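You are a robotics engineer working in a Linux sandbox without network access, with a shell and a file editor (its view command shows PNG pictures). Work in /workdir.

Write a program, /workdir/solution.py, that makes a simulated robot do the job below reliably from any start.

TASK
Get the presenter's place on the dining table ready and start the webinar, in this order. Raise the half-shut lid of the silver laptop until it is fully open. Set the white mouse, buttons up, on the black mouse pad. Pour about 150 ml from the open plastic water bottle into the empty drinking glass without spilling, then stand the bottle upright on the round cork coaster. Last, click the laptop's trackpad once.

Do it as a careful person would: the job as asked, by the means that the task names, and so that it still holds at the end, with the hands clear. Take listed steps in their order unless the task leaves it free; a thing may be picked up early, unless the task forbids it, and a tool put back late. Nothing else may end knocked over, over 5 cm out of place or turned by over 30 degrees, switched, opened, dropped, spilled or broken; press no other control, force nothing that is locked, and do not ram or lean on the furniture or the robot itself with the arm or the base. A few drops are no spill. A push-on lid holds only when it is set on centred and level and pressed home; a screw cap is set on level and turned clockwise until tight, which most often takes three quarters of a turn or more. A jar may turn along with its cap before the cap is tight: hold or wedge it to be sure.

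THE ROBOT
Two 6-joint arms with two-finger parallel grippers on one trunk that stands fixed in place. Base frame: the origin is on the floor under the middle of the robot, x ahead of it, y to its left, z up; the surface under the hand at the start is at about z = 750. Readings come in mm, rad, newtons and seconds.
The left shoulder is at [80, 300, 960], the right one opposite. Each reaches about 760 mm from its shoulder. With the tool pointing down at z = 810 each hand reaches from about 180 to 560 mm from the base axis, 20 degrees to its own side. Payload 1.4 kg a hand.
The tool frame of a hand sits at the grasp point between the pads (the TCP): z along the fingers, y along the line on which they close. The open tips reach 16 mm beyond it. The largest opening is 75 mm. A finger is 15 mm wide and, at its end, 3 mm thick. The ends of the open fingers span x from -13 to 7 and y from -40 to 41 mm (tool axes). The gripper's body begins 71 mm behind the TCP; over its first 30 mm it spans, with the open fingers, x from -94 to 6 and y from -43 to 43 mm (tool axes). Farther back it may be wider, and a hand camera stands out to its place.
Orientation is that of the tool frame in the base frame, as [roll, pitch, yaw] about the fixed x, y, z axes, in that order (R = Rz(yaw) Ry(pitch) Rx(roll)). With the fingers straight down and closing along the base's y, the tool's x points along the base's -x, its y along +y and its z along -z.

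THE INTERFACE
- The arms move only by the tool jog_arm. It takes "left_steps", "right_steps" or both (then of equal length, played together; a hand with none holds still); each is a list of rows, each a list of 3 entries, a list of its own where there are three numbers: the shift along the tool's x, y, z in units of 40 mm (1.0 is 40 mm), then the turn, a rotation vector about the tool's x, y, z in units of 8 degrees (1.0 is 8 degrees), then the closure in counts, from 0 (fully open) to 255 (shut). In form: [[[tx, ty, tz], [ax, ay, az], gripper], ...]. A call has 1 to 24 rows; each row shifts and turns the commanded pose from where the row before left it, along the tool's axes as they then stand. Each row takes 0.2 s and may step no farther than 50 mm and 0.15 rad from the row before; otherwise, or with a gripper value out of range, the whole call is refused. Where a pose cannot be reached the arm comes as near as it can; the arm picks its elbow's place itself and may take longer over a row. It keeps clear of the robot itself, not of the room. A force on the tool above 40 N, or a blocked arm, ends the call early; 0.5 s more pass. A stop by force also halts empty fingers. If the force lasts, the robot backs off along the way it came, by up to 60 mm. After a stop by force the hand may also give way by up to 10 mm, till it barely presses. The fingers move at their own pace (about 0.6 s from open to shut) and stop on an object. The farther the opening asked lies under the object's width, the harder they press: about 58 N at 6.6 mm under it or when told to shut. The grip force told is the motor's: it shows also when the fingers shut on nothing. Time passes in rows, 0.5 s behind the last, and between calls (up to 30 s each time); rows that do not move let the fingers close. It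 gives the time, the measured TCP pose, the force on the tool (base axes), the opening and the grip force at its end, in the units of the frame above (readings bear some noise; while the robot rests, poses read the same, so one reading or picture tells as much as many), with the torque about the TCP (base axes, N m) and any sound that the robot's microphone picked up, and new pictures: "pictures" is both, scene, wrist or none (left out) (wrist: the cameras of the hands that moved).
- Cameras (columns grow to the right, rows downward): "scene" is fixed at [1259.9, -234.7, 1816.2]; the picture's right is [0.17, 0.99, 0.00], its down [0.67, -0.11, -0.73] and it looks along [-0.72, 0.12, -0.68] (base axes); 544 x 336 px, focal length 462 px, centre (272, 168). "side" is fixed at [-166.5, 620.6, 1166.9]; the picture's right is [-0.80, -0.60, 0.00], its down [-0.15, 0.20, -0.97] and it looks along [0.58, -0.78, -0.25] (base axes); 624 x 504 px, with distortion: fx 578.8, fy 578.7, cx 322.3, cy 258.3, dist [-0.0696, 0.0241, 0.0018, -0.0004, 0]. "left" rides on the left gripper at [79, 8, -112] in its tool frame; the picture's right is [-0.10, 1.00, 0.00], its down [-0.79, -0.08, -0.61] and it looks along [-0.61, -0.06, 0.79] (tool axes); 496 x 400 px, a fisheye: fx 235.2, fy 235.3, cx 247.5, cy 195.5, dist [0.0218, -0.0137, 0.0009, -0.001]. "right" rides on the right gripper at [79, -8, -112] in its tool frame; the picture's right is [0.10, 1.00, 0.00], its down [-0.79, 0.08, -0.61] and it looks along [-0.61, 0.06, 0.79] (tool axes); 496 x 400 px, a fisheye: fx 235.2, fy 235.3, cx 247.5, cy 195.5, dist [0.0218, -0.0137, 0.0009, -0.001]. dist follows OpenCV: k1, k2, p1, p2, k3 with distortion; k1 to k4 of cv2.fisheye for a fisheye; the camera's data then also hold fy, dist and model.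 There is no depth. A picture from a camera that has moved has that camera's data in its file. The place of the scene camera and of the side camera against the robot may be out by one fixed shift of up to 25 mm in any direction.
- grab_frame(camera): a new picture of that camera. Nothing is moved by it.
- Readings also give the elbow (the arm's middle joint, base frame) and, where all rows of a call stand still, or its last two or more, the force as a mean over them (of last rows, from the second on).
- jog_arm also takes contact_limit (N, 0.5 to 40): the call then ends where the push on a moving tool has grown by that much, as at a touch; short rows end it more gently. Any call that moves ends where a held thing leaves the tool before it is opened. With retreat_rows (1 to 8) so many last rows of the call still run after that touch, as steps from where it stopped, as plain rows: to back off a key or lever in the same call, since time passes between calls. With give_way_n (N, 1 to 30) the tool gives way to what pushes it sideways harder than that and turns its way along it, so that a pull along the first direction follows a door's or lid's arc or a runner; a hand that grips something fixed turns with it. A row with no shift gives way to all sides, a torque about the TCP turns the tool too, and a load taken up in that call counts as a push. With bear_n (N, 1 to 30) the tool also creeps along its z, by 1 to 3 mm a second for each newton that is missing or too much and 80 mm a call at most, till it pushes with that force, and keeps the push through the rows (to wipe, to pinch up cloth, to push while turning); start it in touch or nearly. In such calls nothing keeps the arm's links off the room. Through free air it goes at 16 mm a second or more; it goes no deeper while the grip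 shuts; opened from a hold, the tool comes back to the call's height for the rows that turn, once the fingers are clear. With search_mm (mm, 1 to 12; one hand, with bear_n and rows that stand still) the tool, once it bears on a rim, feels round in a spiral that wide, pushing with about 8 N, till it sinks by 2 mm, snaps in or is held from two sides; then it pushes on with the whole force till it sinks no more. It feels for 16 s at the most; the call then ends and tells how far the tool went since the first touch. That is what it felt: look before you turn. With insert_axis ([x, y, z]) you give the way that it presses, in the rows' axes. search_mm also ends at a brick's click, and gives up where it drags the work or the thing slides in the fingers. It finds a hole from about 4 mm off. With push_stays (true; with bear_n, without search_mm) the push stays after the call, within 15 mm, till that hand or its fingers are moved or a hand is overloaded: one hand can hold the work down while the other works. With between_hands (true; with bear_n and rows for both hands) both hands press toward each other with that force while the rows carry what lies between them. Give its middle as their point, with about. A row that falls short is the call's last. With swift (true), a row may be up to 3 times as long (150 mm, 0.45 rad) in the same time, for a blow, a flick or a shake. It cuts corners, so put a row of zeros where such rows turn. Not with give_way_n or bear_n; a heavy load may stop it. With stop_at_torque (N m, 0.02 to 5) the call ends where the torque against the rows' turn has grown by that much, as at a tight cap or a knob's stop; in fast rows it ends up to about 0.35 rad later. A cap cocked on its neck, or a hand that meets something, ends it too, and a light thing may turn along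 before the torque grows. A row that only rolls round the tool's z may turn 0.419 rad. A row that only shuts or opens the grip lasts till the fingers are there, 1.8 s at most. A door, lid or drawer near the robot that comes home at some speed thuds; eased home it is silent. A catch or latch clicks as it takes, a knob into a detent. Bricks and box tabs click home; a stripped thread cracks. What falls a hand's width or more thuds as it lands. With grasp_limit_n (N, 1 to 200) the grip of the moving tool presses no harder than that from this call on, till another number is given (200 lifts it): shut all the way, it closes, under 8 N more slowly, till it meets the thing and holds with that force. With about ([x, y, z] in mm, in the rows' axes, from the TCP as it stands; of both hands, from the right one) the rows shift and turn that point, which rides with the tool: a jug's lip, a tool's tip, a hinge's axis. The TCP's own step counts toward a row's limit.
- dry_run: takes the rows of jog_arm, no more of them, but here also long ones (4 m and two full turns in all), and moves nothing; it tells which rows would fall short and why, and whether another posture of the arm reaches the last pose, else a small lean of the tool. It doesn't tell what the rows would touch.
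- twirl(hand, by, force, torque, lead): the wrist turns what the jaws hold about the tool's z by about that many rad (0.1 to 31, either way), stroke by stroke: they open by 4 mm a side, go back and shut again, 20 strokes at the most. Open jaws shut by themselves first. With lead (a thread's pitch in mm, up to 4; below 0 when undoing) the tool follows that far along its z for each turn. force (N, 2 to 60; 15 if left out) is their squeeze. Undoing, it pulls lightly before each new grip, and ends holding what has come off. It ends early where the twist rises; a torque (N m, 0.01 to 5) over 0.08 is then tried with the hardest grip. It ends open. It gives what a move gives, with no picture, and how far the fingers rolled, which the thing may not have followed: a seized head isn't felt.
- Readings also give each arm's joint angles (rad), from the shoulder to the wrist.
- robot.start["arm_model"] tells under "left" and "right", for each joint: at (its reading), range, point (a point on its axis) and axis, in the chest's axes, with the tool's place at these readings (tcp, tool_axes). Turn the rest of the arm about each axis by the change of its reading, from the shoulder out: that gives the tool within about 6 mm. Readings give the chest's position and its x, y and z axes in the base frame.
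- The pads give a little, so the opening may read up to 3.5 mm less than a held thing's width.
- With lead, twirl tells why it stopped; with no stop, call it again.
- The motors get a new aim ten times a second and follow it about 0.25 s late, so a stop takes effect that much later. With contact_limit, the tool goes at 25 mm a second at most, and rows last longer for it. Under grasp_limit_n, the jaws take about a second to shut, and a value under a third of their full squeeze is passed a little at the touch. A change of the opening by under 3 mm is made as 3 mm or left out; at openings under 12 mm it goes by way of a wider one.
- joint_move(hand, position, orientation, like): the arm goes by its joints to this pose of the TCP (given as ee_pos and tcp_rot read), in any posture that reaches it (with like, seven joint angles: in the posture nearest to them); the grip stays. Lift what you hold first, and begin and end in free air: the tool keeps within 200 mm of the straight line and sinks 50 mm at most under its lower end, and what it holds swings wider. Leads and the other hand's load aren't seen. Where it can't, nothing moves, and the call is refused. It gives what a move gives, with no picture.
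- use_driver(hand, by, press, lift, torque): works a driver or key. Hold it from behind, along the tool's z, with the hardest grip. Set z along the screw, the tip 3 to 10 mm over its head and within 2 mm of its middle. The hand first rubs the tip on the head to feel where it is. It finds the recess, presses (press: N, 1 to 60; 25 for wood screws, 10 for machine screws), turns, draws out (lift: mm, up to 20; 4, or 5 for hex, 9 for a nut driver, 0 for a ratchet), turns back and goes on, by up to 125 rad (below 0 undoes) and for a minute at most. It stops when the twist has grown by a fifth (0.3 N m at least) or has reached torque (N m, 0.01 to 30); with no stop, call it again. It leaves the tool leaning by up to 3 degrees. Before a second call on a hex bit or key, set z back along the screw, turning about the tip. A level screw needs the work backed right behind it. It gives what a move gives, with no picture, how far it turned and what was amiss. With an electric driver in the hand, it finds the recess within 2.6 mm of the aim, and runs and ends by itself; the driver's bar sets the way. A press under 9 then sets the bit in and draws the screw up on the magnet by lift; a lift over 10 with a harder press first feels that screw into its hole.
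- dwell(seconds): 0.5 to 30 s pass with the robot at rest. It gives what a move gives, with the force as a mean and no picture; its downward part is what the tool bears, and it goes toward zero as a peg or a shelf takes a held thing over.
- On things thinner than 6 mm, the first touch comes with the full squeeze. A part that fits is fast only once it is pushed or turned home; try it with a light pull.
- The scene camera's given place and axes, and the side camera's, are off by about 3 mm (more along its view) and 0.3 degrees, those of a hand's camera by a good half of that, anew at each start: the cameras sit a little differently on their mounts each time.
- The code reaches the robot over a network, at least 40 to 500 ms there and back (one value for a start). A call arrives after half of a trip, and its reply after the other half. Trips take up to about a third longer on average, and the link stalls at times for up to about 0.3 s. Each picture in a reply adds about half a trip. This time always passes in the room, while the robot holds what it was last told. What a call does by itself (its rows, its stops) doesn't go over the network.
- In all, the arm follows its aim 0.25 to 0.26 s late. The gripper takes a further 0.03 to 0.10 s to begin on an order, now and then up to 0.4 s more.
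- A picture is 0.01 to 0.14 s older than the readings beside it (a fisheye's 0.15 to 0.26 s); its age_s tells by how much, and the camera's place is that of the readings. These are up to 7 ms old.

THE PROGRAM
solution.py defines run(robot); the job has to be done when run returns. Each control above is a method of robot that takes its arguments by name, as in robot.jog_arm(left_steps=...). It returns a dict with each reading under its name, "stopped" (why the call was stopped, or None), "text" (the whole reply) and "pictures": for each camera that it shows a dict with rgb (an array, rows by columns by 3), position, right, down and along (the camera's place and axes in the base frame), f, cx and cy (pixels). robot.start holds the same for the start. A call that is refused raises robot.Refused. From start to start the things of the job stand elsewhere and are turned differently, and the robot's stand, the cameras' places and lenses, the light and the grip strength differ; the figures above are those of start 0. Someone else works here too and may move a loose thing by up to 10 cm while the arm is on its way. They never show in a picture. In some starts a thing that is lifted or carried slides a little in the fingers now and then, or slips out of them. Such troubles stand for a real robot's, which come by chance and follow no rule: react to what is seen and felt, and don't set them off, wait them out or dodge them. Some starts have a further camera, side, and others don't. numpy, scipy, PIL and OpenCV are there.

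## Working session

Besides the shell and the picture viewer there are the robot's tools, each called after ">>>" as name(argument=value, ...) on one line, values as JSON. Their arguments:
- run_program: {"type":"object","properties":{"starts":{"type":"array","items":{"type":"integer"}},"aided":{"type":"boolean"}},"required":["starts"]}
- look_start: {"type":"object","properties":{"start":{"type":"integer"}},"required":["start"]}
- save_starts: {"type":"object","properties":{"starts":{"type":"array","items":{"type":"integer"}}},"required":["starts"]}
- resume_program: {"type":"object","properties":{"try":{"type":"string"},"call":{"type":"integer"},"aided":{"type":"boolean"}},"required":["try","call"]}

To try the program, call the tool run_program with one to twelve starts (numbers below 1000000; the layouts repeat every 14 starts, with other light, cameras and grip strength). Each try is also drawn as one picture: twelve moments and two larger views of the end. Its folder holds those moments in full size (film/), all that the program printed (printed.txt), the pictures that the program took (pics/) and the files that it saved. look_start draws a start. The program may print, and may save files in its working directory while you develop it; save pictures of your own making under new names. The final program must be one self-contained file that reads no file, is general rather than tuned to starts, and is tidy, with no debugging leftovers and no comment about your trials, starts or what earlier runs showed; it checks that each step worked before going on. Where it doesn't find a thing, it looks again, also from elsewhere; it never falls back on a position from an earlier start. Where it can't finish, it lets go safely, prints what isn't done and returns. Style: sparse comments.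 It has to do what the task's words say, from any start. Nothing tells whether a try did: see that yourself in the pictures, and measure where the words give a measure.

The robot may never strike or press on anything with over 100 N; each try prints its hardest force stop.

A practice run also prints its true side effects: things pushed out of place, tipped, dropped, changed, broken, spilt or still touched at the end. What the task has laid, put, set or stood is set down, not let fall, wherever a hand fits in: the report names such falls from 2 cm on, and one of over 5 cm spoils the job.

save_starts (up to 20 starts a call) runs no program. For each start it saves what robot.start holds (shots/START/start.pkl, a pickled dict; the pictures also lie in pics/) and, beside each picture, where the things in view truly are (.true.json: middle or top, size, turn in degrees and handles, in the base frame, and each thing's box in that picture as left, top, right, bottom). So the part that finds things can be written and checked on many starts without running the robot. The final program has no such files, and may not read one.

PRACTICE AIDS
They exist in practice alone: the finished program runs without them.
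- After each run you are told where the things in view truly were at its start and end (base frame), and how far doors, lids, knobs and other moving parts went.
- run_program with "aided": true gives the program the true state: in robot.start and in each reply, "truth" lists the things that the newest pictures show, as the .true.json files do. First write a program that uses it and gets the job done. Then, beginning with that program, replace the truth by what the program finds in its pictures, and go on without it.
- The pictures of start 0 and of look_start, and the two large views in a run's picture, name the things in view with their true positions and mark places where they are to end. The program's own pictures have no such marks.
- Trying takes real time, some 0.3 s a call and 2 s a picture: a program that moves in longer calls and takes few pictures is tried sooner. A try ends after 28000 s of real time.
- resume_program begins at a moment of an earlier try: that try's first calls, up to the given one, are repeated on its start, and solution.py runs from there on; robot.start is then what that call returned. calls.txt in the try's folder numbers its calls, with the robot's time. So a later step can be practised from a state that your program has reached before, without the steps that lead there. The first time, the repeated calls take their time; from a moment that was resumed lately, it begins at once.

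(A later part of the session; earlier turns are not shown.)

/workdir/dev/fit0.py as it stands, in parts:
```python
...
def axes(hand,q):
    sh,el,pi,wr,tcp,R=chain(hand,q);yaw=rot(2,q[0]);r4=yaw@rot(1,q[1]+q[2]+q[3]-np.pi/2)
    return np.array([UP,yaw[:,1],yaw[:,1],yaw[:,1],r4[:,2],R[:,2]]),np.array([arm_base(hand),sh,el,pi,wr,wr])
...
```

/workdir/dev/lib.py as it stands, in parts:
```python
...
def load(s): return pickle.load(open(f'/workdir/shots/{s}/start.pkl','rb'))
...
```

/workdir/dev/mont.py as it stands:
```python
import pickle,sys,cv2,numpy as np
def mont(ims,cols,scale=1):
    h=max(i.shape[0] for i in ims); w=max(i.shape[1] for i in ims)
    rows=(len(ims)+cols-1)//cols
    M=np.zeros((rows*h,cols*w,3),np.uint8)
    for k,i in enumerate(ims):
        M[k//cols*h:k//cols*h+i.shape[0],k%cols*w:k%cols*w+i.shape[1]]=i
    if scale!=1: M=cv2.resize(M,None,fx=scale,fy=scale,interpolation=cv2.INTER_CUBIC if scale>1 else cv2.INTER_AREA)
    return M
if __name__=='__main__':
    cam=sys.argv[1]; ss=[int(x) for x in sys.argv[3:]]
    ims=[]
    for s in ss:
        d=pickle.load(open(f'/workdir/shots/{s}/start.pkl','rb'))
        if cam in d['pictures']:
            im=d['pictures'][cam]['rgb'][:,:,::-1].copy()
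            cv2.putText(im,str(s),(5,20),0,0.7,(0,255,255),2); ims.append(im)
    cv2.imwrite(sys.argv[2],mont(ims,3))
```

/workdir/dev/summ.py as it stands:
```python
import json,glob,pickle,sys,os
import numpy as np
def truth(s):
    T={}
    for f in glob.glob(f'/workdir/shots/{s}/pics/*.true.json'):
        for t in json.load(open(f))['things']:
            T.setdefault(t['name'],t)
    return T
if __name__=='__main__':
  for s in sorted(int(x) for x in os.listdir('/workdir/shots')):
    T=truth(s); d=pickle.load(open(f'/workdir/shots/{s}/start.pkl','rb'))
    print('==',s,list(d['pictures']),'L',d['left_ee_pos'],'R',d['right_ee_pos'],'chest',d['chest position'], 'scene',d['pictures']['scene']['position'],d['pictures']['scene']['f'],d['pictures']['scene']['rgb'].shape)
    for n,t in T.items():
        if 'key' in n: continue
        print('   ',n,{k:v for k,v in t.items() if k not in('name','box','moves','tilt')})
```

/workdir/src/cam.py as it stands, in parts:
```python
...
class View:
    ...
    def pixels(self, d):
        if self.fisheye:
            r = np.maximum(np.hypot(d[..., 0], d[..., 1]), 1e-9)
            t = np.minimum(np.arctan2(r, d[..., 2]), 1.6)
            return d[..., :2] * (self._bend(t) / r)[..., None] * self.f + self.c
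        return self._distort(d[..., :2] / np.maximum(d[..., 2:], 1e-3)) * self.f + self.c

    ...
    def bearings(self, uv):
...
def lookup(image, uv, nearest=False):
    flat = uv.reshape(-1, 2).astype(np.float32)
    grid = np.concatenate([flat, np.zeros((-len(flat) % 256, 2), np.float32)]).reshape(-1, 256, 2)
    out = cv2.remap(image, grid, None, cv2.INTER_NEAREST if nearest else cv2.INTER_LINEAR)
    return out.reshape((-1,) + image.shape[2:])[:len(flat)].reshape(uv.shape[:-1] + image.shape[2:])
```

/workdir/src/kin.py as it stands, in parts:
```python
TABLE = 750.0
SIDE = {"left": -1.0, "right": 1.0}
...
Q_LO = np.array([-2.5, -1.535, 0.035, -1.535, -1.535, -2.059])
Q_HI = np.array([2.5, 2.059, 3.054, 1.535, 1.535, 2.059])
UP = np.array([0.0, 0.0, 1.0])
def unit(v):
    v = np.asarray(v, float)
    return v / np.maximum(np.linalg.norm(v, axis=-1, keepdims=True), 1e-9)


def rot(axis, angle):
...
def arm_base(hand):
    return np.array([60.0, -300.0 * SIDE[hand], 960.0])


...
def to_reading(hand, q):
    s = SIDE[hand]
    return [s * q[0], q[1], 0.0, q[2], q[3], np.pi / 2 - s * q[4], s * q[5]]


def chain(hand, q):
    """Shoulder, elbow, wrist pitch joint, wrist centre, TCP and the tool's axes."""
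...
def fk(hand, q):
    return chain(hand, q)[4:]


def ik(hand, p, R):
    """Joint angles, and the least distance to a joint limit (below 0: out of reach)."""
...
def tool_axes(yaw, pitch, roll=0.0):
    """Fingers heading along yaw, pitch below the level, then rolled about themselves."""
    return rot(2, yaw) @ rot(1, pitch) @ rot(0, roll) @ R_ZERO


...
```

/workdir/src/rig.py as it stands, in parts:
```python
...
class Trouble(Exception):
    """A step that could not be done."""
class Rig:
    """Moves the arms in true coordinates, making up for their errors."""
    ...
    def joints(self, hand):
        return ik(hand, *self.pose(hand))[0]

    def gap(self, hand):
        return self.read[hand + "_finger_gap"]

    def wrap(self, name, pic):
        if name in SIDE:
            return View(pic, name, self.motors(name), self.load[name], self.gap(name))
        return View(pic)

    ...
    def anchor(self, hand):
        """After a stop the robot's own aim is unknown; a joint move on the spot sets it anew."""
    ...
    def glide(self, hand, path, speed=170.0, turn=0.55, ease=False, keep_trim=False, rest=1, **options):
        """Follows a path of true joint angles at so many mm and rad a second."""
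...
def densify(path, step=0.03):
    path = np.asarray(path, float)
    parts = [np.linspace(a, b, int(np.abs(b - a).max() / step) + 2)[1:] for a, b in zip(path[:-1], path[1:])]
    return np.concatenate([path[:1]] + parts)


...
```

```bash
cd /workdir; cat > src/shapes.py <<'E'
BOTTLE_Z = np.array([0, 4, 12, 135, 150, 162, 174, 184, 190, 213.0])
BOTTLE_R = np.array([24, 29, 32, 32, 30, 26, 20, 15, 14, 14.0])
BOTTLE_TOP, LIP_R = 213.0, 11.0
GLASS_TOP, GLASS_R, GLASS_FOOT_R = 110.0, 35.5, 28.0
COASTER_R, COASTER_TOP = 50.0, 6.0
MOUSE_SIZE = np.array([102.0, 58.0, 27.0])
LAPTOP_WIDTH, LAPTOP_DEPTH, LAPTOP_TOP, HINGE_Z = 352.0, 243.0, 16.0, 13.0
LID_OPEN = np.radians(105)
CAMERA_AT = np.array([79.0, 0.0, -112.0])


class Laptop:
    """Placed by the middle of its hinge; along runs with the hinge, front points to the user."""

    def __init__(self, x, y, yaw, angle):
        self.state = np.array([x, y, yaw, angle])
        self.hinge, self.angle = np.array([x, y, TABLE + HINGE_Z]), angle
        self.along, self.front = rot(2, yaw).T[:2]

    def lid_axes(self, angle=None):
        """Columns: with the hinge, up the lid, out of its back."""
        return rot(2, self.state[2]) @ rot(0, self.angle if angle is None else angle)


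def cylinder(centre, radius, top, bottom=0.0):
    def distance(p):
        a = np.hypot(p[..., 0] - centre[0], p[..., 1] - centre[1]) - radius
        b = np.maximum(p[..., 2] - top, bottom - p[..., 2])
        return np.hypot(np.maximum(a, 0), np.maximum(b, 0)) + np.minimum(np.maximum(a, b), 0)
    return distance


def box(centre, axes, half):
    def distance(p):
        d = np.abs((p - centre) @ axes) - half
        return np.linalg.norm(np.maximum(d, 0), axis=-1) + np.minimum(d.max(-1), 0)
    return distance


def balls(centres, radii):
    def distance(p):
        square = (p ** 2).sum(-1)[..., None] - 2 * p @ centres.T + (centres ** 2).sum(-1)
        return (np.sqrt(np.maximum(square, 0)) - radii).min(-1)
    return distance


def hand_balls(hand, gap):
    """Spheres (x, y, z, radius) that cover a gripper and its camera, in tool axes."""
    finger = [(3, 2, 12, 4), (-2, 3, -2, 8), (-4, 5, -20, 11), (-22, 4, -24, 9), (-6, 10, -40, 13), (-32, 7, -42, 12),
              (-7, 14, -58, 13), (-33, 12, -60, 14), (-60, 10, -62, 13), (-84, 8, -66, 13)]
    parts = [(x, s * (gap / 2 + y), z, r) for x, y, z, r in finger for s in (-1, 1)]
    parts += [(x, y, -80, 17) for x in (-9, -44, -79) for y in (-32, 0, 32)]
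    parts += [(-44, 0, z, 33) for z in (-112, -142, -172)]
    parts += [(x, -8 * SIDE[hand], -125, 9) for x in (0, 22, 44)] + [(82, -8 * SIDE[hand], -119, 24)]
    return np.array(parts, float)


def bottle_balls(grip):
    """Spheres that cover the bottle; grip is its foot and axis in tool axes."""
    foot, axis = grip
    side = unit(np.cross(axis, [0, 1, 0]))
    ring = [foot + 10 * axis + 22 * (np.cos(a) * side + np.sin(a) * np.cross(axis, side)) for a in np.arange(8) * np.pi / 4]
    stack = [(32, 32), (58, 33), (84, 33), (110, 33), (136, 32), (160, 26), (180, 18), (194, 17), (204, 14)]
    return np.array([np.r_[p, 10] for p in ring] + [np.r_[foot + h * axis, r] for h, r in stack])
E
cat > src/world.py <<'E'
class World:
    """What is known to stand where, and the moves that keep clear of it."""

    def __init__(self, rig):
        self.rig = rig
        self.rng = np.random.default_rng(0)
        self.laptop = self.mouse = self.pad = self.bottle = self.glass = self.coaster = None
        self.clutter = []
        self.held = {hand: np.zeros((0, 4)) for hand in SIDE}

    def things(self):
        found = {"plate": box([26, 0, 822], np.eye(3), [128, 434, 26]), "pole": cylinder([-20, 0], 50, 1600)}
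        for hand in SIDE:
            found["base " + hand] = cylinder(arm_base(hand), 52, 995)
        for k, (centre, radius, top) in enumerate(self.clutter):
            found[k] = cylinder(centre, radius, top)
        if self.laptop:
            lap, half = self.laptop, np.array([LAPTOP_WIDTH, LAPTOP_DEPTH, LAPTOP_TOP]) / 2
            found["laptop"] = box(lap.hinge + (half[1] - 4) * lap.front + (half[2] - HINGE_Z) * UP, lap.lid_axes(0), half)
            found["lid"] = box(lap.hinge + lap.lid_axes() @ [0, half[1] - 2, 5], lap.lid_axes(), [half[0], half[1], 4])
        if self.mouse is not None:
            found["mouse"] = box(self.mouse[:3] + MOUSE_SIZE[2] / 2 * UP, rot(2, self.mouse[3]), MOUSE_SIZE / 2)
        if self.pad is not None:
            found["pad"] = cylinder(self.pad, 135, TABLE + 24)
        if self.bottle is not None:
            body, neck = cylinder(self.bottle, 32, self.bottle[2] + 168), cylinder(self.bottle, 17, self.bottle[2] + BOTTLE_TOP)
            found["bottle"] = lambda p: np.minimum(body(p), neck(p))
        if self.glass is not None:
            found["glass"] = cylinder(self.glass, GLASS_R, TABLE + GLASS_TOP)
        found["table"] = lambda p: p[..., 2] - TABLE
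        return found

    def spheres(self, hand, Q, gap=None, held=None):
        shoulder, elbow, pitch, wrist, tcp, R = chain(hand, Q)
        tool = np.vstack([hand_balls(hand, self.rig.gap(hand) if gap is None else gap), self.held[hand] if held is None else held])
        top = np.cross(unit(wrist - pitch), rot(2, Q[:, 0])[..., 1])
        arm = [shoulder + s * (elbow - shoulder) for s in (0.45, 0.72, 1)] + [elbow + s * (pitch - elbow) for s in (0.25, 0.5, 0.75, 1)]
        arm = np.stack(arm + [wrist + 42 * top], 1)
        return (np.concatenate([arm, tcp[:, None] + tool[:, :3] @ np.swapaxes(R, 1, 2)], 1),
                np.r_[45, 45, 52, 48, 45, 45, 46, 40, tool[:, 3]])

    def other_arm(self, hand, Q=None):
        other = other_hand(hand)
        centres, radii = self.spheres(other, self.rig.joints(other)[None] if Q is None else Q)
        return balls(centres.reshape(-1, 3), np.tile(radii, len(centres)) + 12)

    def clearance(self, hand, Q, skip=(), gap=None, held=None, extra=(), slack=None):
        """Least distance of the arm from all things, for each row of joint angles; slack credits named things."""
        Q = np.atleast_2d(Q)
        centres, radii = self.spheres(hand, Q, gap, held)
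        things = dict(self.things(), other=self.other_arm(hand), **{f"extra {k}": e for k, e in enumerate(extra)})
        least = np.full(len(Q), 200.0)
        for name, distance in things.items():
            if name not in skip:
                first = 4 if name == "base " + hand else 0
                least = np.minimum(least, (distance(centres[:, first:]) - radii[first:]).min(1) + (slack or {}).get(name, 0))
        own = np.linalg.norm(centres[:, 8:, None] - centres[:, None, :3], axis=-1) - radii[8:, None] - radii[:3]
        return np.minimum(least, own.min((1, 2)))

    def is_clear(self, hand, path, margin, **options):
        """The margin may be less near ends that are themselves close to something."""
        path = densify(path, 0.035)
        room = self.clearance(hand, path, **options)
        way = np.r_[0, np.cumsum(np.linalg.norm(np.diff(fk(hand, path)[0], axis=0), axis=1))]
        return (room >= np.minimum(margin, np.minimum(room[0] + 0.2 * way, room[-1] + 0.2 * (way[-1] - way)) - 2.5)).all()

    def route(self, hand, goal, **options):
        start = self.rig.joints(hand)
        lifted = []
        for q in (start, goal):
            p, R = fk(hand, q)
            ups = [ik(hand, p + h * unit(UP + back * -R[:, 2]), R) for h in (60, 130, 200) for back in (0, 1.5)]
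            lifted.append([[]] + [[u] for u, m in ups if m > 0.03])
        paths = sorted(([start] + a + b + [goal] for a, b in itertools.product(*lifted)), key=path_length)
        for margin in (30, 15):
            for path in paths:
                if self.is_clear(hand, path, margin, **options):
                    return path
            a, b = ([u for u in ups if self.is_clear(hand, [q] + u + [q], margin, **options)] for q, ups in zip((start, goal), lifted))
            vias = np.clip(start + self.rng.random((400, 1)) * (goal - start) + self.rng.normal(0, 0.4, (400, 6)), Q_LO + 0.1, Q_HI - 0.1)
            vias = vias[(self.clearance(hand, vias, **options) > margin + 10) & (ik(hand, *fk(hand, vias))[1] > 0.05)]
            for via in sorted(vias, key=lambda v: path_length([start, v, goal]))[:25]:
                first = next((u for u in a if self.is_clear(hand, [start] + u + [via], margin, **options)), None)
                last = first is not None and next(([u] for u in b if self.is_clear(hand, [via] + u + [goal], margin, **options)), None)
                if last:
                    return [start] + first + [via] + last[0] + [goal]
        return None

    def travel(self, hand, goal, speed=170.0, **options):
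        self.rig.anchor(hand)
        path = self.route(hand, goal, **options)
        if path is None:
            raise Trouble(f"no clear way for the {hand} hand")
        if self.rig.glide(hand, path, speed):
            raise Trouble(f"the {hand} hand was stopped: {self.rig.read['stopped']}")

    def vantages(self, hand, points, distance, elevation, azimuth=None, seen=(), extra=()):
        """Joint angles from which the hand's camera has the points in plain view, best first."""
        n, rng, middle = 6000, self.rng, points.mean(0)
        toward = arm_base(hand) - middle
        wanted, spread = (np.arctan2(toward[1], toward[0]), 1.2) if azimuth is None else azimuth
        noise = rng.normal(0, 1, (3, n))
        ray = (rot(2, wanted + spread * noise[0]) @ rot(1, -elevation - 0.12 * noise[1]))[..., 0]
        eye = middle + ray * (distance * np.exp(0.15 * noise[2]))[:, None]
        model = self.rig.wrap(hand, self.rig.robot.start["pictures"][hand])
        mount = Rotation.from_euler("xyz", self.rig.robot.start[hand + "_tcp_rot"]).as_matrix().T @ model.R
        pixel = np.stack([rng.uniform(110, 385, n), rng.uniform(60, 170, n)], -1)
        sight = model.bearings(pixel) @ mount.T
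        R = frame(-ray, rng.normal(0, 1, (n, 3)) - UP) @ np.swapaxes(frame(sight, np.array([1.0, 0, 0])), 1, 2)
        Q, margin = ik(hand, eye - R @ CAMERA_AT, R)
        uv = model.pixels((points - eye[:, None]) @ R @ mount)
        inside = cv2.erode(model.free, np.ones((21, 21), np.uint8), borderValue=0)
        cost = (noise ** 2).sum(0) + 2 * (np.linalg.norm(pixel - model.c, axis=1) / 130) ** 2 + 0.3 * Q[:, 5] ** 2
        keep = np.nonzero((margin > 0.1) & (lookup(inside, uv, True) > 0).all(1))[0]
        keep = keep[np.argsort(cost[keep])][:300]
        if not len(keep):
            return []
        keep = keep[self.clearance(hand, Q[keep], extra=extra) > 28]
        line = points[:, None] + np.linspace(0.04, 0.9, 16)[:, None] * (eye[keep][:, None, None] - points[:, None])
        blockers = [d for name, d in self.things().items() if name not in ("table", "pad") + tuple(seen)]
        for distance_to in blockers + [self.other_arm(hand)]:
            cost[keep] += 40 * (distance_to(line).min(2) < 4).mean(1)
        return list(Q[keep[np.argsort(cost[keep])]])

    def visit(self, hand, choices, **options):
        self.rig.anchor(hand)
        for q in choices[:6]:
            path = self.route(hand, q, **options)
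            if path is not None:
                if self.rig.glide(hand, path):
                    raise Trouble(f"the {hand} hand was stopped: {self.rig.read['stopped']}")
                return True
        return False


def other_hand(hand):
    return "left" if hand == "right" else "right"


def path_length(path):
    return np.linalg.norm(np.diff(path, axis=0) * [2, 2, 1.5, 1, 0.8, 0.4], axis=1).sum()


def frame(first, second):
    side = unit(np.cross(first, second))
    return np.stack([first, np.cross(side, first), side], -1)
E
cat > src/plan.py <<'E'
GRASP_DEPTH = 14.0


def bottle_grip(pitch, height):
    """The bottle's foot and axis in tool axes."""
    axis = tool_axes(0, pitch).T @ UP
    return np.array([0, 0, -GRASP_DEPTH]) - height * axis, axis


def bottle_pose(grip, foot, heading):
    """The tool's pose that stands the held bottle upright on foot."""
    R = rot(2, heading) @ frame(UP, [1.0, 0, 0]) @ frame(grip[1], UP).T
    return foot - R @ grip[0], R


def pour_poses(grip, glass, toward, spin, tilts):
    """The tool's poses that hold the lip over the glass while the bottle leans by tilts."""
    tilts = np.atleast_1d(tilts)
    ahead = rot(2, toward)[:, 0]
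    lean = rot(2, toward) @ rot(1, tilts) @ rot(2, -toward)
    back = np.interp(tilts, np.radians([0, 30, 55]), [85, 45, 12])
    height = np.maximum(np.interp(tilts, np.radians([30, 60, 85]), [55, 30, 24]) + GLASS_TOP,
                        28 + BOTTLE_TOP * np.cos(tilts) + 21 * np.sin(tilts))
    lip = np.r_[glass[:2], TABLE] - back[:, None] * ahead + height[:, None] * UP
    p, R = bottle_pose(grip, -BOTTLE_TOP * UP - LIP_R * ahead, toward + spin)
    return lip + lean @ p, lean @ R


def rate(world, hand, poses, **options):
    """How comfortably a run of poses fits: by the clearance in mm and the distance to the joints' limits."""
    Q, margin = ik(hand, *poses)
    if margin.min() < 0.04 or (len(Q) > 1 and np.abs(np.diff(Q, axis=0)).max() > 0.6):
        return -100.0
    room = world.clearance(hand, Q, **options).min()
    return min(room, 25, 120 * margin.min()) + 0.05 * min(room, 60) + 5 * min(margin.min(), 0.5)


def approach_poses(pose, lift):
    p, R = pose
    way = 85 * unit(-R[:, 2] + lift * UP) if lift < 2 else 120 * UP - 15 * R[:, 2]
    return p + np.linspace(1, 0, 6)[:, None] * way, np.repeat(R[None], 6, 0)


def rank_stands(world, hand, grip, foot, skip):
    """Headings and ways of approach for an open hand round a bottle that stands at foot, best first."""
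    out = foot - arm_base(hand)
    found = []
    for turn, lift in itertools.product(np.radians(np.arange(-100, 101, 10)), (0, 0.6, 2)):
        heading = np.arctan2(out[1], out[0]) + turn
        poses = approach_poses(bottle_pose(grip, foot, heading), lift)
        found.append((rate(world, hand, poses, skip=skip, gap=75, held=np.zeros((0, 4))) - abs(turn) - 1.5 * lift, heading, lift))
    return sorted(found, reverse=True)


def rank_pours(world, hand, grip):
    tilts = np.radians(np.arange(0, 111, 10))
    found = []
    for toward, side, skew in itertools.product(np.radians(np.arange(0, 360, 15)), (-1, 1), np.radians([-40, -20, 0, 20, 40])):
        spin = side * (np.pi / 2 + skew)
        poses = pour_poses(grip, world.glass, toward, spin, tilts)
        score = rate(world, hand, poses, skip=("bottle",), gap=62, held=bottle_balls(grip), slack={"glass": 12})
        found.append((score - 8 * abs(skew), toward, spin))
    return sorted(found, reverse=True)
E
echo "head kin cam calib shapes rig world plan see job" > src/ORDER
cat >> dev/lib.py <<'E'
class FakeRobot:
    def __init__(s,n): s.start=load(n)
def laptop_from(t):
    return Laptop(t['pivot'][0],t['pivot'][1],np.arctan2(t['axis'][1],t['axis'][0]),np.radians(t['now']))
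def fake_world(s,after=True):
    g=Rig(FakeRobot(s));W=World(g);T=truth(s)
    W.laptop=laptop_from(T['laptop lid']);c=lambda n:np.r_[T[n]['centre'][:2],750.]
    W.bottle,W.glass,W.coaster,W.pad=c('water bottle'),c('drinking glass'),c('cork coaster'),c('mouse pad')
    W.mouse=np.r_[c('computer mouse'),np.radians(T['computer mouse']['yaw']+90)]
    L=W.laptop;W.clutter=[(L.hinge+311*L.along-84*L.front,185,1150)]
    if after: W.laptop=Laptop(*L.state[:3],LID_OPEN);W.mouse[:2]=W.pad[:2]
    for h in SIDE:
        q=np.array([-0.3*SIDE[h],-0.5,1.95,1.2,0,0]);p,R=fk(h,q);g.read=dict(g.read);g.read[h+'_joint angles']=to_reading(h,q);g.read[h+'_ee_pos']=p;g.read[h+'_tcp_rot']=Rotation.from_matrix(R).as_euler('xyz')
    return W
E
cat > dev/t_plan.py <<'E'
exec(open('/workdir/dev/lib.py').read())
for s in range(14):
    W=fake_world(s);t=time.time();out=f'{s:2d}'
    for ph in(10,20,28):
        grip=bottle_grip(np.radians(ph),105)
        a=rank_stands(W,'right',grip,W.bottle,('bottle',))[0];b=rank_pours(W,'right',grip)[0];c=rank_stands(W,'right',grip,W.coaster+[0,0,6],('bottle',))[0]
        D=np.degrees;out+=f' | {ph}: g {a[0]:4.0f} {D(a[1]):4.0f} {a[2]:3} p {b[0]:4.0f} {D(b[1]):4.0f} {D(b[2]):4.0f} c {c[0]:4.0f} {D(c[1]):4.0f} {c[2]:3}'
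    print(out,round(time.time()-t,1))
E
python3 dev/t_plan.py
```

```text
 0 | 10: g   20   20   0 p    1  120  -50 c   25   21 0.6 | 20: g   26   20   0 p   -0  105  -50 c   28   31   0 | 28: g   28   20   0 p    3  105  -50 c   29   31   0 0.6
 1 | 10: g -100   26   0 p   20   75  -50 c   28   26   0 | 20: g -100   26   0 p   17   75  -50 c   29    6   0 | 28: g -100   26   0 p    5  300   50 c   18    6   0 0.5
 2 | 10: g   21   67   0 p -100  345   90 c   20  -58   2 | 20: g   29   57   0 p -100  345   90 c   27   42   0 | 28: g   30   47   0 p    1  105  -50 c   29   42   0 0.6
 3 | 10: g   21  -14   0 p   20  300   50 c   26   35   0 | 20: g   28  -14   0 p   17  300   50 c   29   35   0 | 28: g   28  -14   0 p    5  300   50 c   29   45   0 0.7
 4 | 10: g   21   53   0 p   19  105  -50 c   20   48   2 | 20: g   29   33   0 p   16  105  -50 c   27   48   0 | 28: g   30   33   0 p    4  105  -50 c   29   48   0 0.6
 5 | 10: g   21   59   0 p   19  105  -50 c   26   25   0 | 20: g   29   49   0 p   16  105  -50 c   29   25   0 | 28: g   30   59   0 p    4   90  -50 c   30   25   0 0.7
 6 | 10: g   21   39   0 p   19   90  -50 c   15  -65   2 | 20: g   29   19   0 p   17   90  -50 c   25  -65   2 | 28: g   29   19   0 p    5   90  -50 c   28  -65 0.6 0.6
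 7 | 10: g   21   41   0 p   20  315   50 c   25   54 0.6 | 20: g   29   11   0 p   17   90  -50 c   28   54   0 | 28: g   30   11   0 p    5  315   50 c   29   64   0 0.7
 8 | 10: g    6    3   0 p   19  315   50 c   25   46 0.6 | 20: g    9    3   0 p   17  315   50 c   28   46   0 | 28: g   10    3   0 p    5  315   50 c   29   56   0 0.7
 9 | 10: g   21   46   0 p   20  105  -50 c   27   32   0 | 20: g   29   16   0 p   17  105  -50 c   30    2   0 | 28: g   30   26   0 p    5  105  -50 c   30    2   0 0.7
10 | 10: g   21   -6   0 p   14  120  -50 c   27   50   0 | 20: g   29  -16   0 p   14  105  -50 c   29   50   0 | 28: g   29  -16   0 p    4  105  -50 c   30   50   0 0.6
11 | 10: g   -1  -20   2 p   19   90  -50 c   26   25   0 | 20: g   -1   20   0 p   17   90  -50 c   29   25   0 | 28: g    1   20   0 p    5  300   50 c   30   25   0 0.7
12 | 10: g   21   50   0 p   14  120  -50 c   27   28   0 | 20: g   29   40   0 p   16  105  -50 c   30   -2   0 | 28: g   30   40   0 p    4  105  -50 c   30   -2   0 0.7
13 | 10: g   21   56   0 p   19  120  -50 c   18   60   2 | 20: g   29   36   0 p   17  105  -50 c   27   60 0.6 | 28: g   30   46   0 p    5  105  -50 c   29   60   0 0.6
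```

```bash
cd /workdir; python3 - <<'E'
s=open('src/plan.py').read()
s=s.replace('''GRASP_DEPTH = 14.0


def bottle_grip(pitch, height):''','''def bottle_grip(pitch, height, depth):''').replace("-GRASP_DEPTH]","-depth]")
s=s.replace("np.radians([-40, -20, 0, 20, 40])","np.radians([-60, -45, -30, -15, 0, 15, 30])")
open('src/plan.py','w').write(s)
s=open('dev/lib.py').read()
s=s.replace("W.clutter=[(L.hinge+311*L.along-84*L.front,185,1150)]","c=L.hinge+311*L.along-84*L.front;W.clutter=[(c,120,1150)]")
open('dev/lib.py','w').write(s)
E
cat > dev/t_plan.py <<'E'
exec(open('/workdir/dev/lib.py').read())
def limit(W,h,poses,**o):
    Q,m=ik(h,*poses);c,r=W.spheres(h,Q,62,o['held']);best=[]
    for n,d in W.things().items():
        if n in('bottle','base '+h):continue
        D=d(c)-r;i=np.unravel_index(D.argmin(),D.shape);best.append((round(D.min()),n,int(i[0]),int(i[1])))
    return min(best,key=lambda b:b[0]),round(m.min(),2)
for s in range(14):
  for h in('right','left'):
    W=fake_world(s);t=time.time();out=f'{s:2d} {h[0]}'
    for ph,dep in((8,5),(18,14)):
        grip=bottle_grip(np.radians(ph),105,dep)
        a=rank_stands(W,h,grip,W.bottle,('bottle',))[0];b=rank_pours(W,h,grip)[0];c=rank_stands(W,h,grip,W.coaster+[0,0,6],('bottle',))[0]
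        D=np.degrees;out+=f' | g {a[0]:4.0f} {D(a[1]):4.0f} {a[2]:3} c {c[0]:4.0f} {D(c[1]):4.0f} {c[2]:3} p {b[0]:4.0f} {D(b[1]):4.0f} {D(b[2]):4.0f}'+str(limit(W,h,pour_poses(grip,W.glass,b[1],b[2],np.radians(np.arange(0,111,10))),held=bottle_balls(grip)))
    if h=='right' or min(a[0],c[0])>0: print(out)
E
python3 dev/t_plan.py
```

```text
 0 r | g   18  -40   0 c   20   21 0.6 p    5  105  -45((10, 'glass', 7, 57), np.float64(0.08)) | g   29    0   0 c   28   21   0 p   16   90  -30((10, 'glass', 7, 57), np.float64(0.25))
 1 r | g   15   26   0 c   25   26   0 p   23   60  -75((10, 'glass', 7, 57), np.float64(0.4)) | g -100   26   0 c   29   16   0 p   19  315   45((10, 'glass', 7, 57), np.float64(0.58))
 2 r | g   17   67   0 c   13   42   2 p  -69    0   30((-58, 'plate', 6, 52), np.float64(0.07)) | g   29   57   0 c   27   42 0.6 p    4  105  -30((10, 'glass', 7, 57), np.float64(0.09))
 2 l | g   18   -6   0 c   25  -86   0 p   22  225   75((10, 'glass', 7, 57), np.float64(0.23)) | g   29  -36   0 c   29  -86   0 p   19  240   45((10, 'glass', 7, 57), np.float64(0.53))
 3 r | g   18  -14   0 c   22   35 0.6 p   22  345   75((10, 'glass', 7, 57), np.float64(0.19)) | g   28  -14   0 c   28   35   0 p   19  300   45((10, 'glass', 7, 57), np.float64(0.59))
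 3 l | g   18  -14   0 c   25  -41   0 p   22   15  -75((10, 'glass', 7, 57), np.float64(0.25)) | g   29  -34   0 c   22  -51   0 p   16   30  -45((10, 'glass', 7, 57), np.float64(0.29))
 4 r | g   18   53   0 c   13   48   2 p   11  105  -45((10, 'glass', 7, 57), np.float64(0.13)) | g   29   33   0 c   27   48 0.6 p   18  105  -45((10, 'glass', 7, 57), np.float64(0.29))
 4 l | g   19  -46   0 c   19  -35 0.6 p   23  255   75((10, 'glass', 7, 57), np.float64(0.38)) | g   29  -46   0 c   24  -45   0 p   19  240   45((10, 'glass', 7, 57), np.float64(0.58))
 5 r | g   18  -21   0 c   23   25   0 p   12   90  -45((10, 'glass', 7, 57), np.float64(0.14)) | g   29   49   0 c   28   25   0 p   18  105  -45((10, 'glass', 7, 57), np.float64(0.32))
 6 r | g   18   39   0 c   10  -65   2 p   20  105  -60((10, 'glass', 7, 57), np.float64(0.22)) | g   29   -1   0 c   25  -65   2 p   19   90  -45((10, 'glass', 7, 57), np.float64(0.45))
 7 r | g   18   51   0 c   20   54 0.6 p   22  315   75((10, 'glass', 7, 57), np.float64(0.21)) | g   29   11   0 c   28   54   0 p   19  315   45((10, 'glass', 7, 57), np.float64(0.51))
 8 r | g   18   53   0 c   20   46   2 p   20  105  -60((10, 'glass', 7, 57), np.float64(0.24)) | g   29   13   0 c   28   46   0 p   19  315   45((10, 'glass', 7, 57), np.float64(0.51))
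 8 l | g    6  -43   0 c   25  -40   0 p   18   15  -75((10, 'glass', 7, 57), np.float64(0.27)) | g    7  -43   0 c   29  -40   0 p   19    0  -45((10, 'glass', 7, 57), np.float64(0.53))
 9 r | g   18   56   0 c   24   42   0 p   20  105  -60((10, 'glass', 7, 57), np.float64(0.2)) | g   29   16   0 c   29    2   0 p   19  105  -45((10, 'glass', 7, 57), np.float64(0.54))
10 r | g   18   64   0 c   23   50   0 p   14  105  -45((10, 'glass', 7, 57), np.float64(0.15)) | g   29   44   0 c   28   50   0 p   18  120  -45((10, 'glass', 7, 57), np.float64(0.21))
10 l | g   18   -8   0 c   25  -74   0 p   23  255   75((10, 'glass', 7, 57), np.float64(0.3)) | g   29  -18   0 c   29  -74   0 p   19  240   45((10, 'glass', 7, 57), np.float64(0.56))
11 r | g   18   50   0 c   23   25   0 p   18  300   45((10, 'glass', 7, 57), np.float64(0.32)) | g   29   40   0 c   28   25   0 p   19   90  -45((10, 'glass', 7, 57), np.float64(0.44))
12 r | g   18   60   0 c   24  -42   0 p   16  105  -45((10, 'glass', 7, 57), np.float64(0.17)) | g   29   30   0 c   29   -2   0 p   18  105  -45((10, 'glass', 7, 57), np.float64(0.24))
13 r | g   18   66   0 c   11   60   2 p   20  120  -60((10, 'glass', 7, 57), np.float64(0.23)) | g   29   36   0 c   27   60 0.6 p   19  105  -45((10, 'glass', 7, 57), np.float64(0.37))
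13 l | g   18  -36   0 c   25  -54   0 p   17  285   60((10, 'glass', 7, 57), np.float64(0.16)) | g   29  -26   0 c   29  -54   0 p    8  270   60((3, 'glass', 8, 26), np.float64(0.32))
```

```bash
cd /workdir; ls; ls src dev exp; wc -l src/*; cat src/head.py src/kin.py src/cam.py
```

```text
__pycache__
dev
exp
pics
runs
shots
solution.py
src
start0
view
dev:
am.py
ba0.py
build.sh
fit0.py
grip.py
lib.py
logwrap.py
m1.py
m2.py
mask.py
mont.py
ov.py
summ.py
t_cal.py
t_kin.py
t_plan.py
v1.py

exp:
_t.py
common.py
e1.py
e2.py
e3.py

src:
ORDER
calib.py
cam.py
head.py
kin.py
plan.py
rig.py
shapes.py
world.py
    1 src/ORDER
  175 src/calib.py
   87 src/cam.py
    7 src/head.py
  109 src/kin.py
   60 src/plan.py
  131 src/rig.py
   64 src/shapes.py
  146 src/world.py
  780 total
"""Readies the presenter's place: opens the laptop, moves the mouse, pours water, clicks the trackpad."""
import itertools

import cv2
import numpy as np
from scipy import ndimage, optimize, sparse
from scipy.spatial.transform import Rotation
TABLE = 750.0
SIDE = {"left": -1.0, "right": 1.0}
R_ZERO = np.array([[0.0, 0, 1], [0, 1, 0], [-1, 0, 0]])
WRIST_TO_TCP = np.array([44.0, 0.0, 166.3])
UPPER, FORE, FORE_UP, WRIST = 264.0, 245.0, 60.0, 74.0
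Q_LO = np.array([-2.5, -1.535, 0.035, -1.535, -1.535, -2.059])
Q_HI = np.array([2.5, 2.059, 3.054, 1.535, 1.535, 2.059])
UP = np.array([0.0, 0.0, 1.0])


def unit(v):
    v = np.asarray(v, float)
    return v / np.maximum(np.linalg.norm(v, axis=-1, keepdims=True), 1e-9)


def rot(axis, angle):
    a = np.asarray(angle, float)
    i, j = (axis + 1) % 3, (axis + 2) % 3
    m = np.zeros(a.shape + (3, 3))
    m[..., axis, axis] = 1
    m[..., i, i] = m[..., j, j] = np.cos(a)
    m[..., j, i] = np.sin(a)
    m[..., i, j] = -np.sin(a)
    return m


def expm(v):
    return Rotation.from_rotvec(v).as_matrix()


def logm(m):
    return Rotation.from_matrix(m).as_rotvec()


def arm_base(hand):
    return np.array([60.0, -300.0 * SIDE[hand], 960.0])


def from_reading(hand, j):
    s = SIDE[hand]
    return np.array([s * j[0], j[1], j[3], j[4], -s * (j[5] - np.pi / 2), s * j[6]])


def to_reading(hand, q):
    s = SIDE[hand]
    return [s * q[0], q[1], 0.0, q[2], q[3], np.pi / 2 - s * q[4], s * q[5]]


def chain(hand, q):
    """Shoulder, elbow, wrist pitch joint, wrist centre, TCP and the tool's axes."""
    q = np.asarray(q, float)
    yaw = rot(2, q[..., 0])
    r2 = yaw @ rot(1, q[..., 1])
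    r3 = r2 @ rot(1, q[..., 2] - np.pi / 2)
    r4 = r3 @ rot(1, q[..., 3])
    R = r4 @ rot(2, q[..., 4]) @ rot(0, q[..., 5]) @ R_ZERO
    shoulder = arm_base(hand) + 20 * yaw[..., 0]
    elbow = shoulder + UPPER * r2[..., 2]
    pitch = elbow + FORE * r3[..., 0] + FORE_UP * r3[..., 2]
    wrist = pitch + WRIST * r4[..., 0]
    return shoulder, elbow, pitch, wrist, wrist + R @ WRIST_TO_TCP, R


def fk(hand, q):
    return chain(hand, q)[4:]


def ik(hand, p, R):
    """Joint angles, and the least distance to a joint limit (below 0: out of reach)."""
    w = p - R @ WRIST_TO_TCP - arm_base(hand)
    a = np.arctan2(w[..., 1], w[..., 0])
    m = rot(2, -a) @ R @ R_ZERO.T
    b = np.arcsin(np.clip(m[..., 1, 0], -1, 1))
    th = np.arctan2(-m[..., 2, 0], m[..., 0, 0])
    c = np.arctan2(-m[..., 1, 2], m[..., 1, 1])
    x = np.hypot(w[..., 0], w[..., 1]) - 20 - WRIST * np.cos(th)
    z = w[..., 2] + WRIST * np.sin(th)
    fore, d = np.hypot(FORE, FORE_UP), np.maximum(np.hypot(x, z), 1e-6)
    inner = np.arccos(np.clip((UPPER ** 2 + fore ** 2 - d ** 2) / (2 * UPPER * fore), -1, 1))
    lift = np.arccos(np.clip((UPPER ** 2 + d ** 2 - fore ** 2) / (2 * UPPER * d), -1, 1))
    q2 = np.arctan2(x, z) - lift
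    q3 = np.pi - inner + np.arctan2(FORE_UP, FORE)
    q = np.stack([a, q2, q3, th - q2 - q3 + np.pi / 2, b, c], -1)
    margin = np.minimum(q - Q_LO, Q_HI - q).min(-1)
    return q, np.minimum(margin, (UPPER + fore - 4 - d) / 60)


def tool_axes(yaw, pitch, roll=0.0):
    """Fingers heading along yaw, pitch below the level, then rolled about themselves."""
    return rot(2, yaw) @ rot(1, pitch) @ rot(0, roll) @ R_ZERO


def joint_axes(hand, q):
    shoulder, elbow, pitch, wrist, _, R = chain(hand, q)
    level = rot(2, q[0])[:, 1]
    return (np.array([UP, level, level, level, np.cross(unit(wrist - pitch), level), R[:, 2]]),
            np.array([arm_base(hand), shoulder, elbow, pitch, wrist, wrist]))


def gravity_torque(hand, q, load):
    shoulder, elbow, pitch, wrist, tcp, R = chain(hand, q)
    axes, points = joint_axes(hand, q)
    masses = [((shoulder + elbow) / 2, 1.47, 1), ((elbow + pitch) / 2, 0.98, 2), ((pitch + wrist) / 2, 0.46, 3),
              (wrist + 10 * R[:, 2], 0.35, 4), (wrist + R @ [8, 0, 70], 0.6, 5), (tcp, load, 5)]
    torque = np.zeros(6)
    for place, kg, last in masses:
        arm = place - points[:last + 1]
        torque[:last + 1] += (axes[:last + 1, 1] * arm[:, 0] - axes[:last + 1, 0] * arm[:, 1]) * kg * 9.81e-3
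    return torque
GRIPPER_OUTLINE = {
    "left": [(184, 160), (198, 180), (198, 288), (247, 288), (247, 264), (309, 258), (299, 150), (313, 148),
             (388, 220), (406, 258), (366, 332), (325, 372), (325, 400), (188, 400), (188, 370), (140, 325), (98, 264)],
    "right": [(180, 150), (196, 150), (186, 260), (248, 266), (248, 292), (293, 292), (295, 180), (306, 162), (318, 166),
              (398, 267), (352, 335), (308, 372), (308, 400), (173, 400), (173, 372), (125, 332), (86, 266), (104, 222)]}


class View:
    """A picture with its camera; R holds the picture's right, down and along as columns."""

    def __init__(self, pic, hand=None, q=None, load=0.0, gap=75.0):
        self.rgb = np.asarray(pic["rgb"])
        self.h, self.w = self.rgb.shape[:2]
        self.pos = np.array(pic["position"], float)
        u, _, vt = np.linalg.svd(np.array([pic["right"], pic["down"], pic["along"]], float).T)
        self.R = u @ vt
        self.f = np.array([pic["f"], pic.get("fy", pic["f"])], float)
        self.c = np.array([pic["cx"], pic["cy"]], float)
        self.fisheye = pic.get("model") == "fisheye"
        self.k = np.zeros(5)
        if pic.get("dist") is not None:
            self.k[:len(pic["dist"])] = pic["dist"]
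        if not self.k.any():
            self.c -= 0.5
        self.hand, self.q, self.load = hand, q, load
        self.told = self.pos, self.R
        self.slack = np.zeros(6)
        self.grey = self.rgb.astype(np.float32).mean(-1)
        self.free = np.ones((self.h, self.w), np.uint8)
        if hand:
            self.free[:] = 0
            cv2.circle(self.free, (int(self.c[0]), int(self.c[1])), int(1.095 * self.f[0]), 1, -1)
            outline = np.array(GRIPPER_OUTLINE[hand])
            cv2.fillPoly(self.free, [cv2.convexHull(outline) if gap < 72 else outline], 0)

    def _bend(self, t):
        k, s = self.k, t * t
        return t * (1 + s * (k[0] + s * (k[1] + s * (k[2] + s * k[3]))))

    def _distort(self, xy):
        k, x, y = self.k, xy[..., 0], xy[..., 1]
        s = np.minimum(x * x + y * y, 2.0)
        g = 1 + s * (k[0] + s * (k[1] + s * k[4]))
        return np.stack([x * g + 2 * k[2] * x * y + k[3] * (s + 2 * x * x),
                         y * g + k[2] * (s + 2 * y * y) + 2 * k[3] * x * y], -1)

    def pixels(self, d):
        if self.fisheye:
            r = np.maximum(np.hypot(d[..., 0], d[..., 1]), 1e-9)
            t = np.minimum(np.arctan2(r, d[..., 2]), 1.6)
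            return d[..., :2] * (self._bend(t) / r)[..., None] * self.f + self.c
        return self._distort(d[..., :2] / np.maximum(d[..., 2:], 1e-3)) * self.f + self.c

    def project(self, p):
        return self.pixels((np.asarray(p, float) - self.pos) @ self.R)

    def bearings(self, uv):
        xy = (np.asarray(uv, float) - self.c) / self.f
        if self.fisheye:
            r = np.maximum(np.linalg.norm(xy, axis=-1), 1e-9)
            t = r.copy()
            for _ in range(6):
                t = t + r - self._bend(t)
            return np.concatenate([xy * (np.sin(t) / r)[..., None], np.cos(t)[..., None]], -1)
        g = xy.copy()
        for _ in range(6):
            g = g + xy - self._distort(g)
        return unit(np.concatenate([g, np.ones_like(g[..., :1])], -1))

    def rays(self, uv):
        return self.bearings(uv) @ self.R.T

    def on_level(self, uv, z):
        d = self.rays(uv)
        return self.pos + d * ((z - self.pos[2]) / np.minimum(d[..., 2], -1e-6))[..., None]

    def sample(self, image, p, nearest=False):
        """The image's values at the world points p; 0 outside of it."""
        uv = self.project(p).astype(np.float32)
        return lookup(image, uv, nearest)


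def lookup(image, uv, nearest=False):
    flat = uv.reshape(-1, 2).astype(np.float32)
    grid = np.concatenate([flat, np.zeros((-len(flat) % 256, 2), np.float32)]).reshape(-1, 256, 2)
    out = cv2.remap(image, grid, None, cv2.INTER_NEAREST if nearest else cv2.INTER_LINEAR)
    return out.reshape((-1,) + image.shape[2:])[:len(flat)].reshape(uv.shape[:-1] + image.shape[2:])
```

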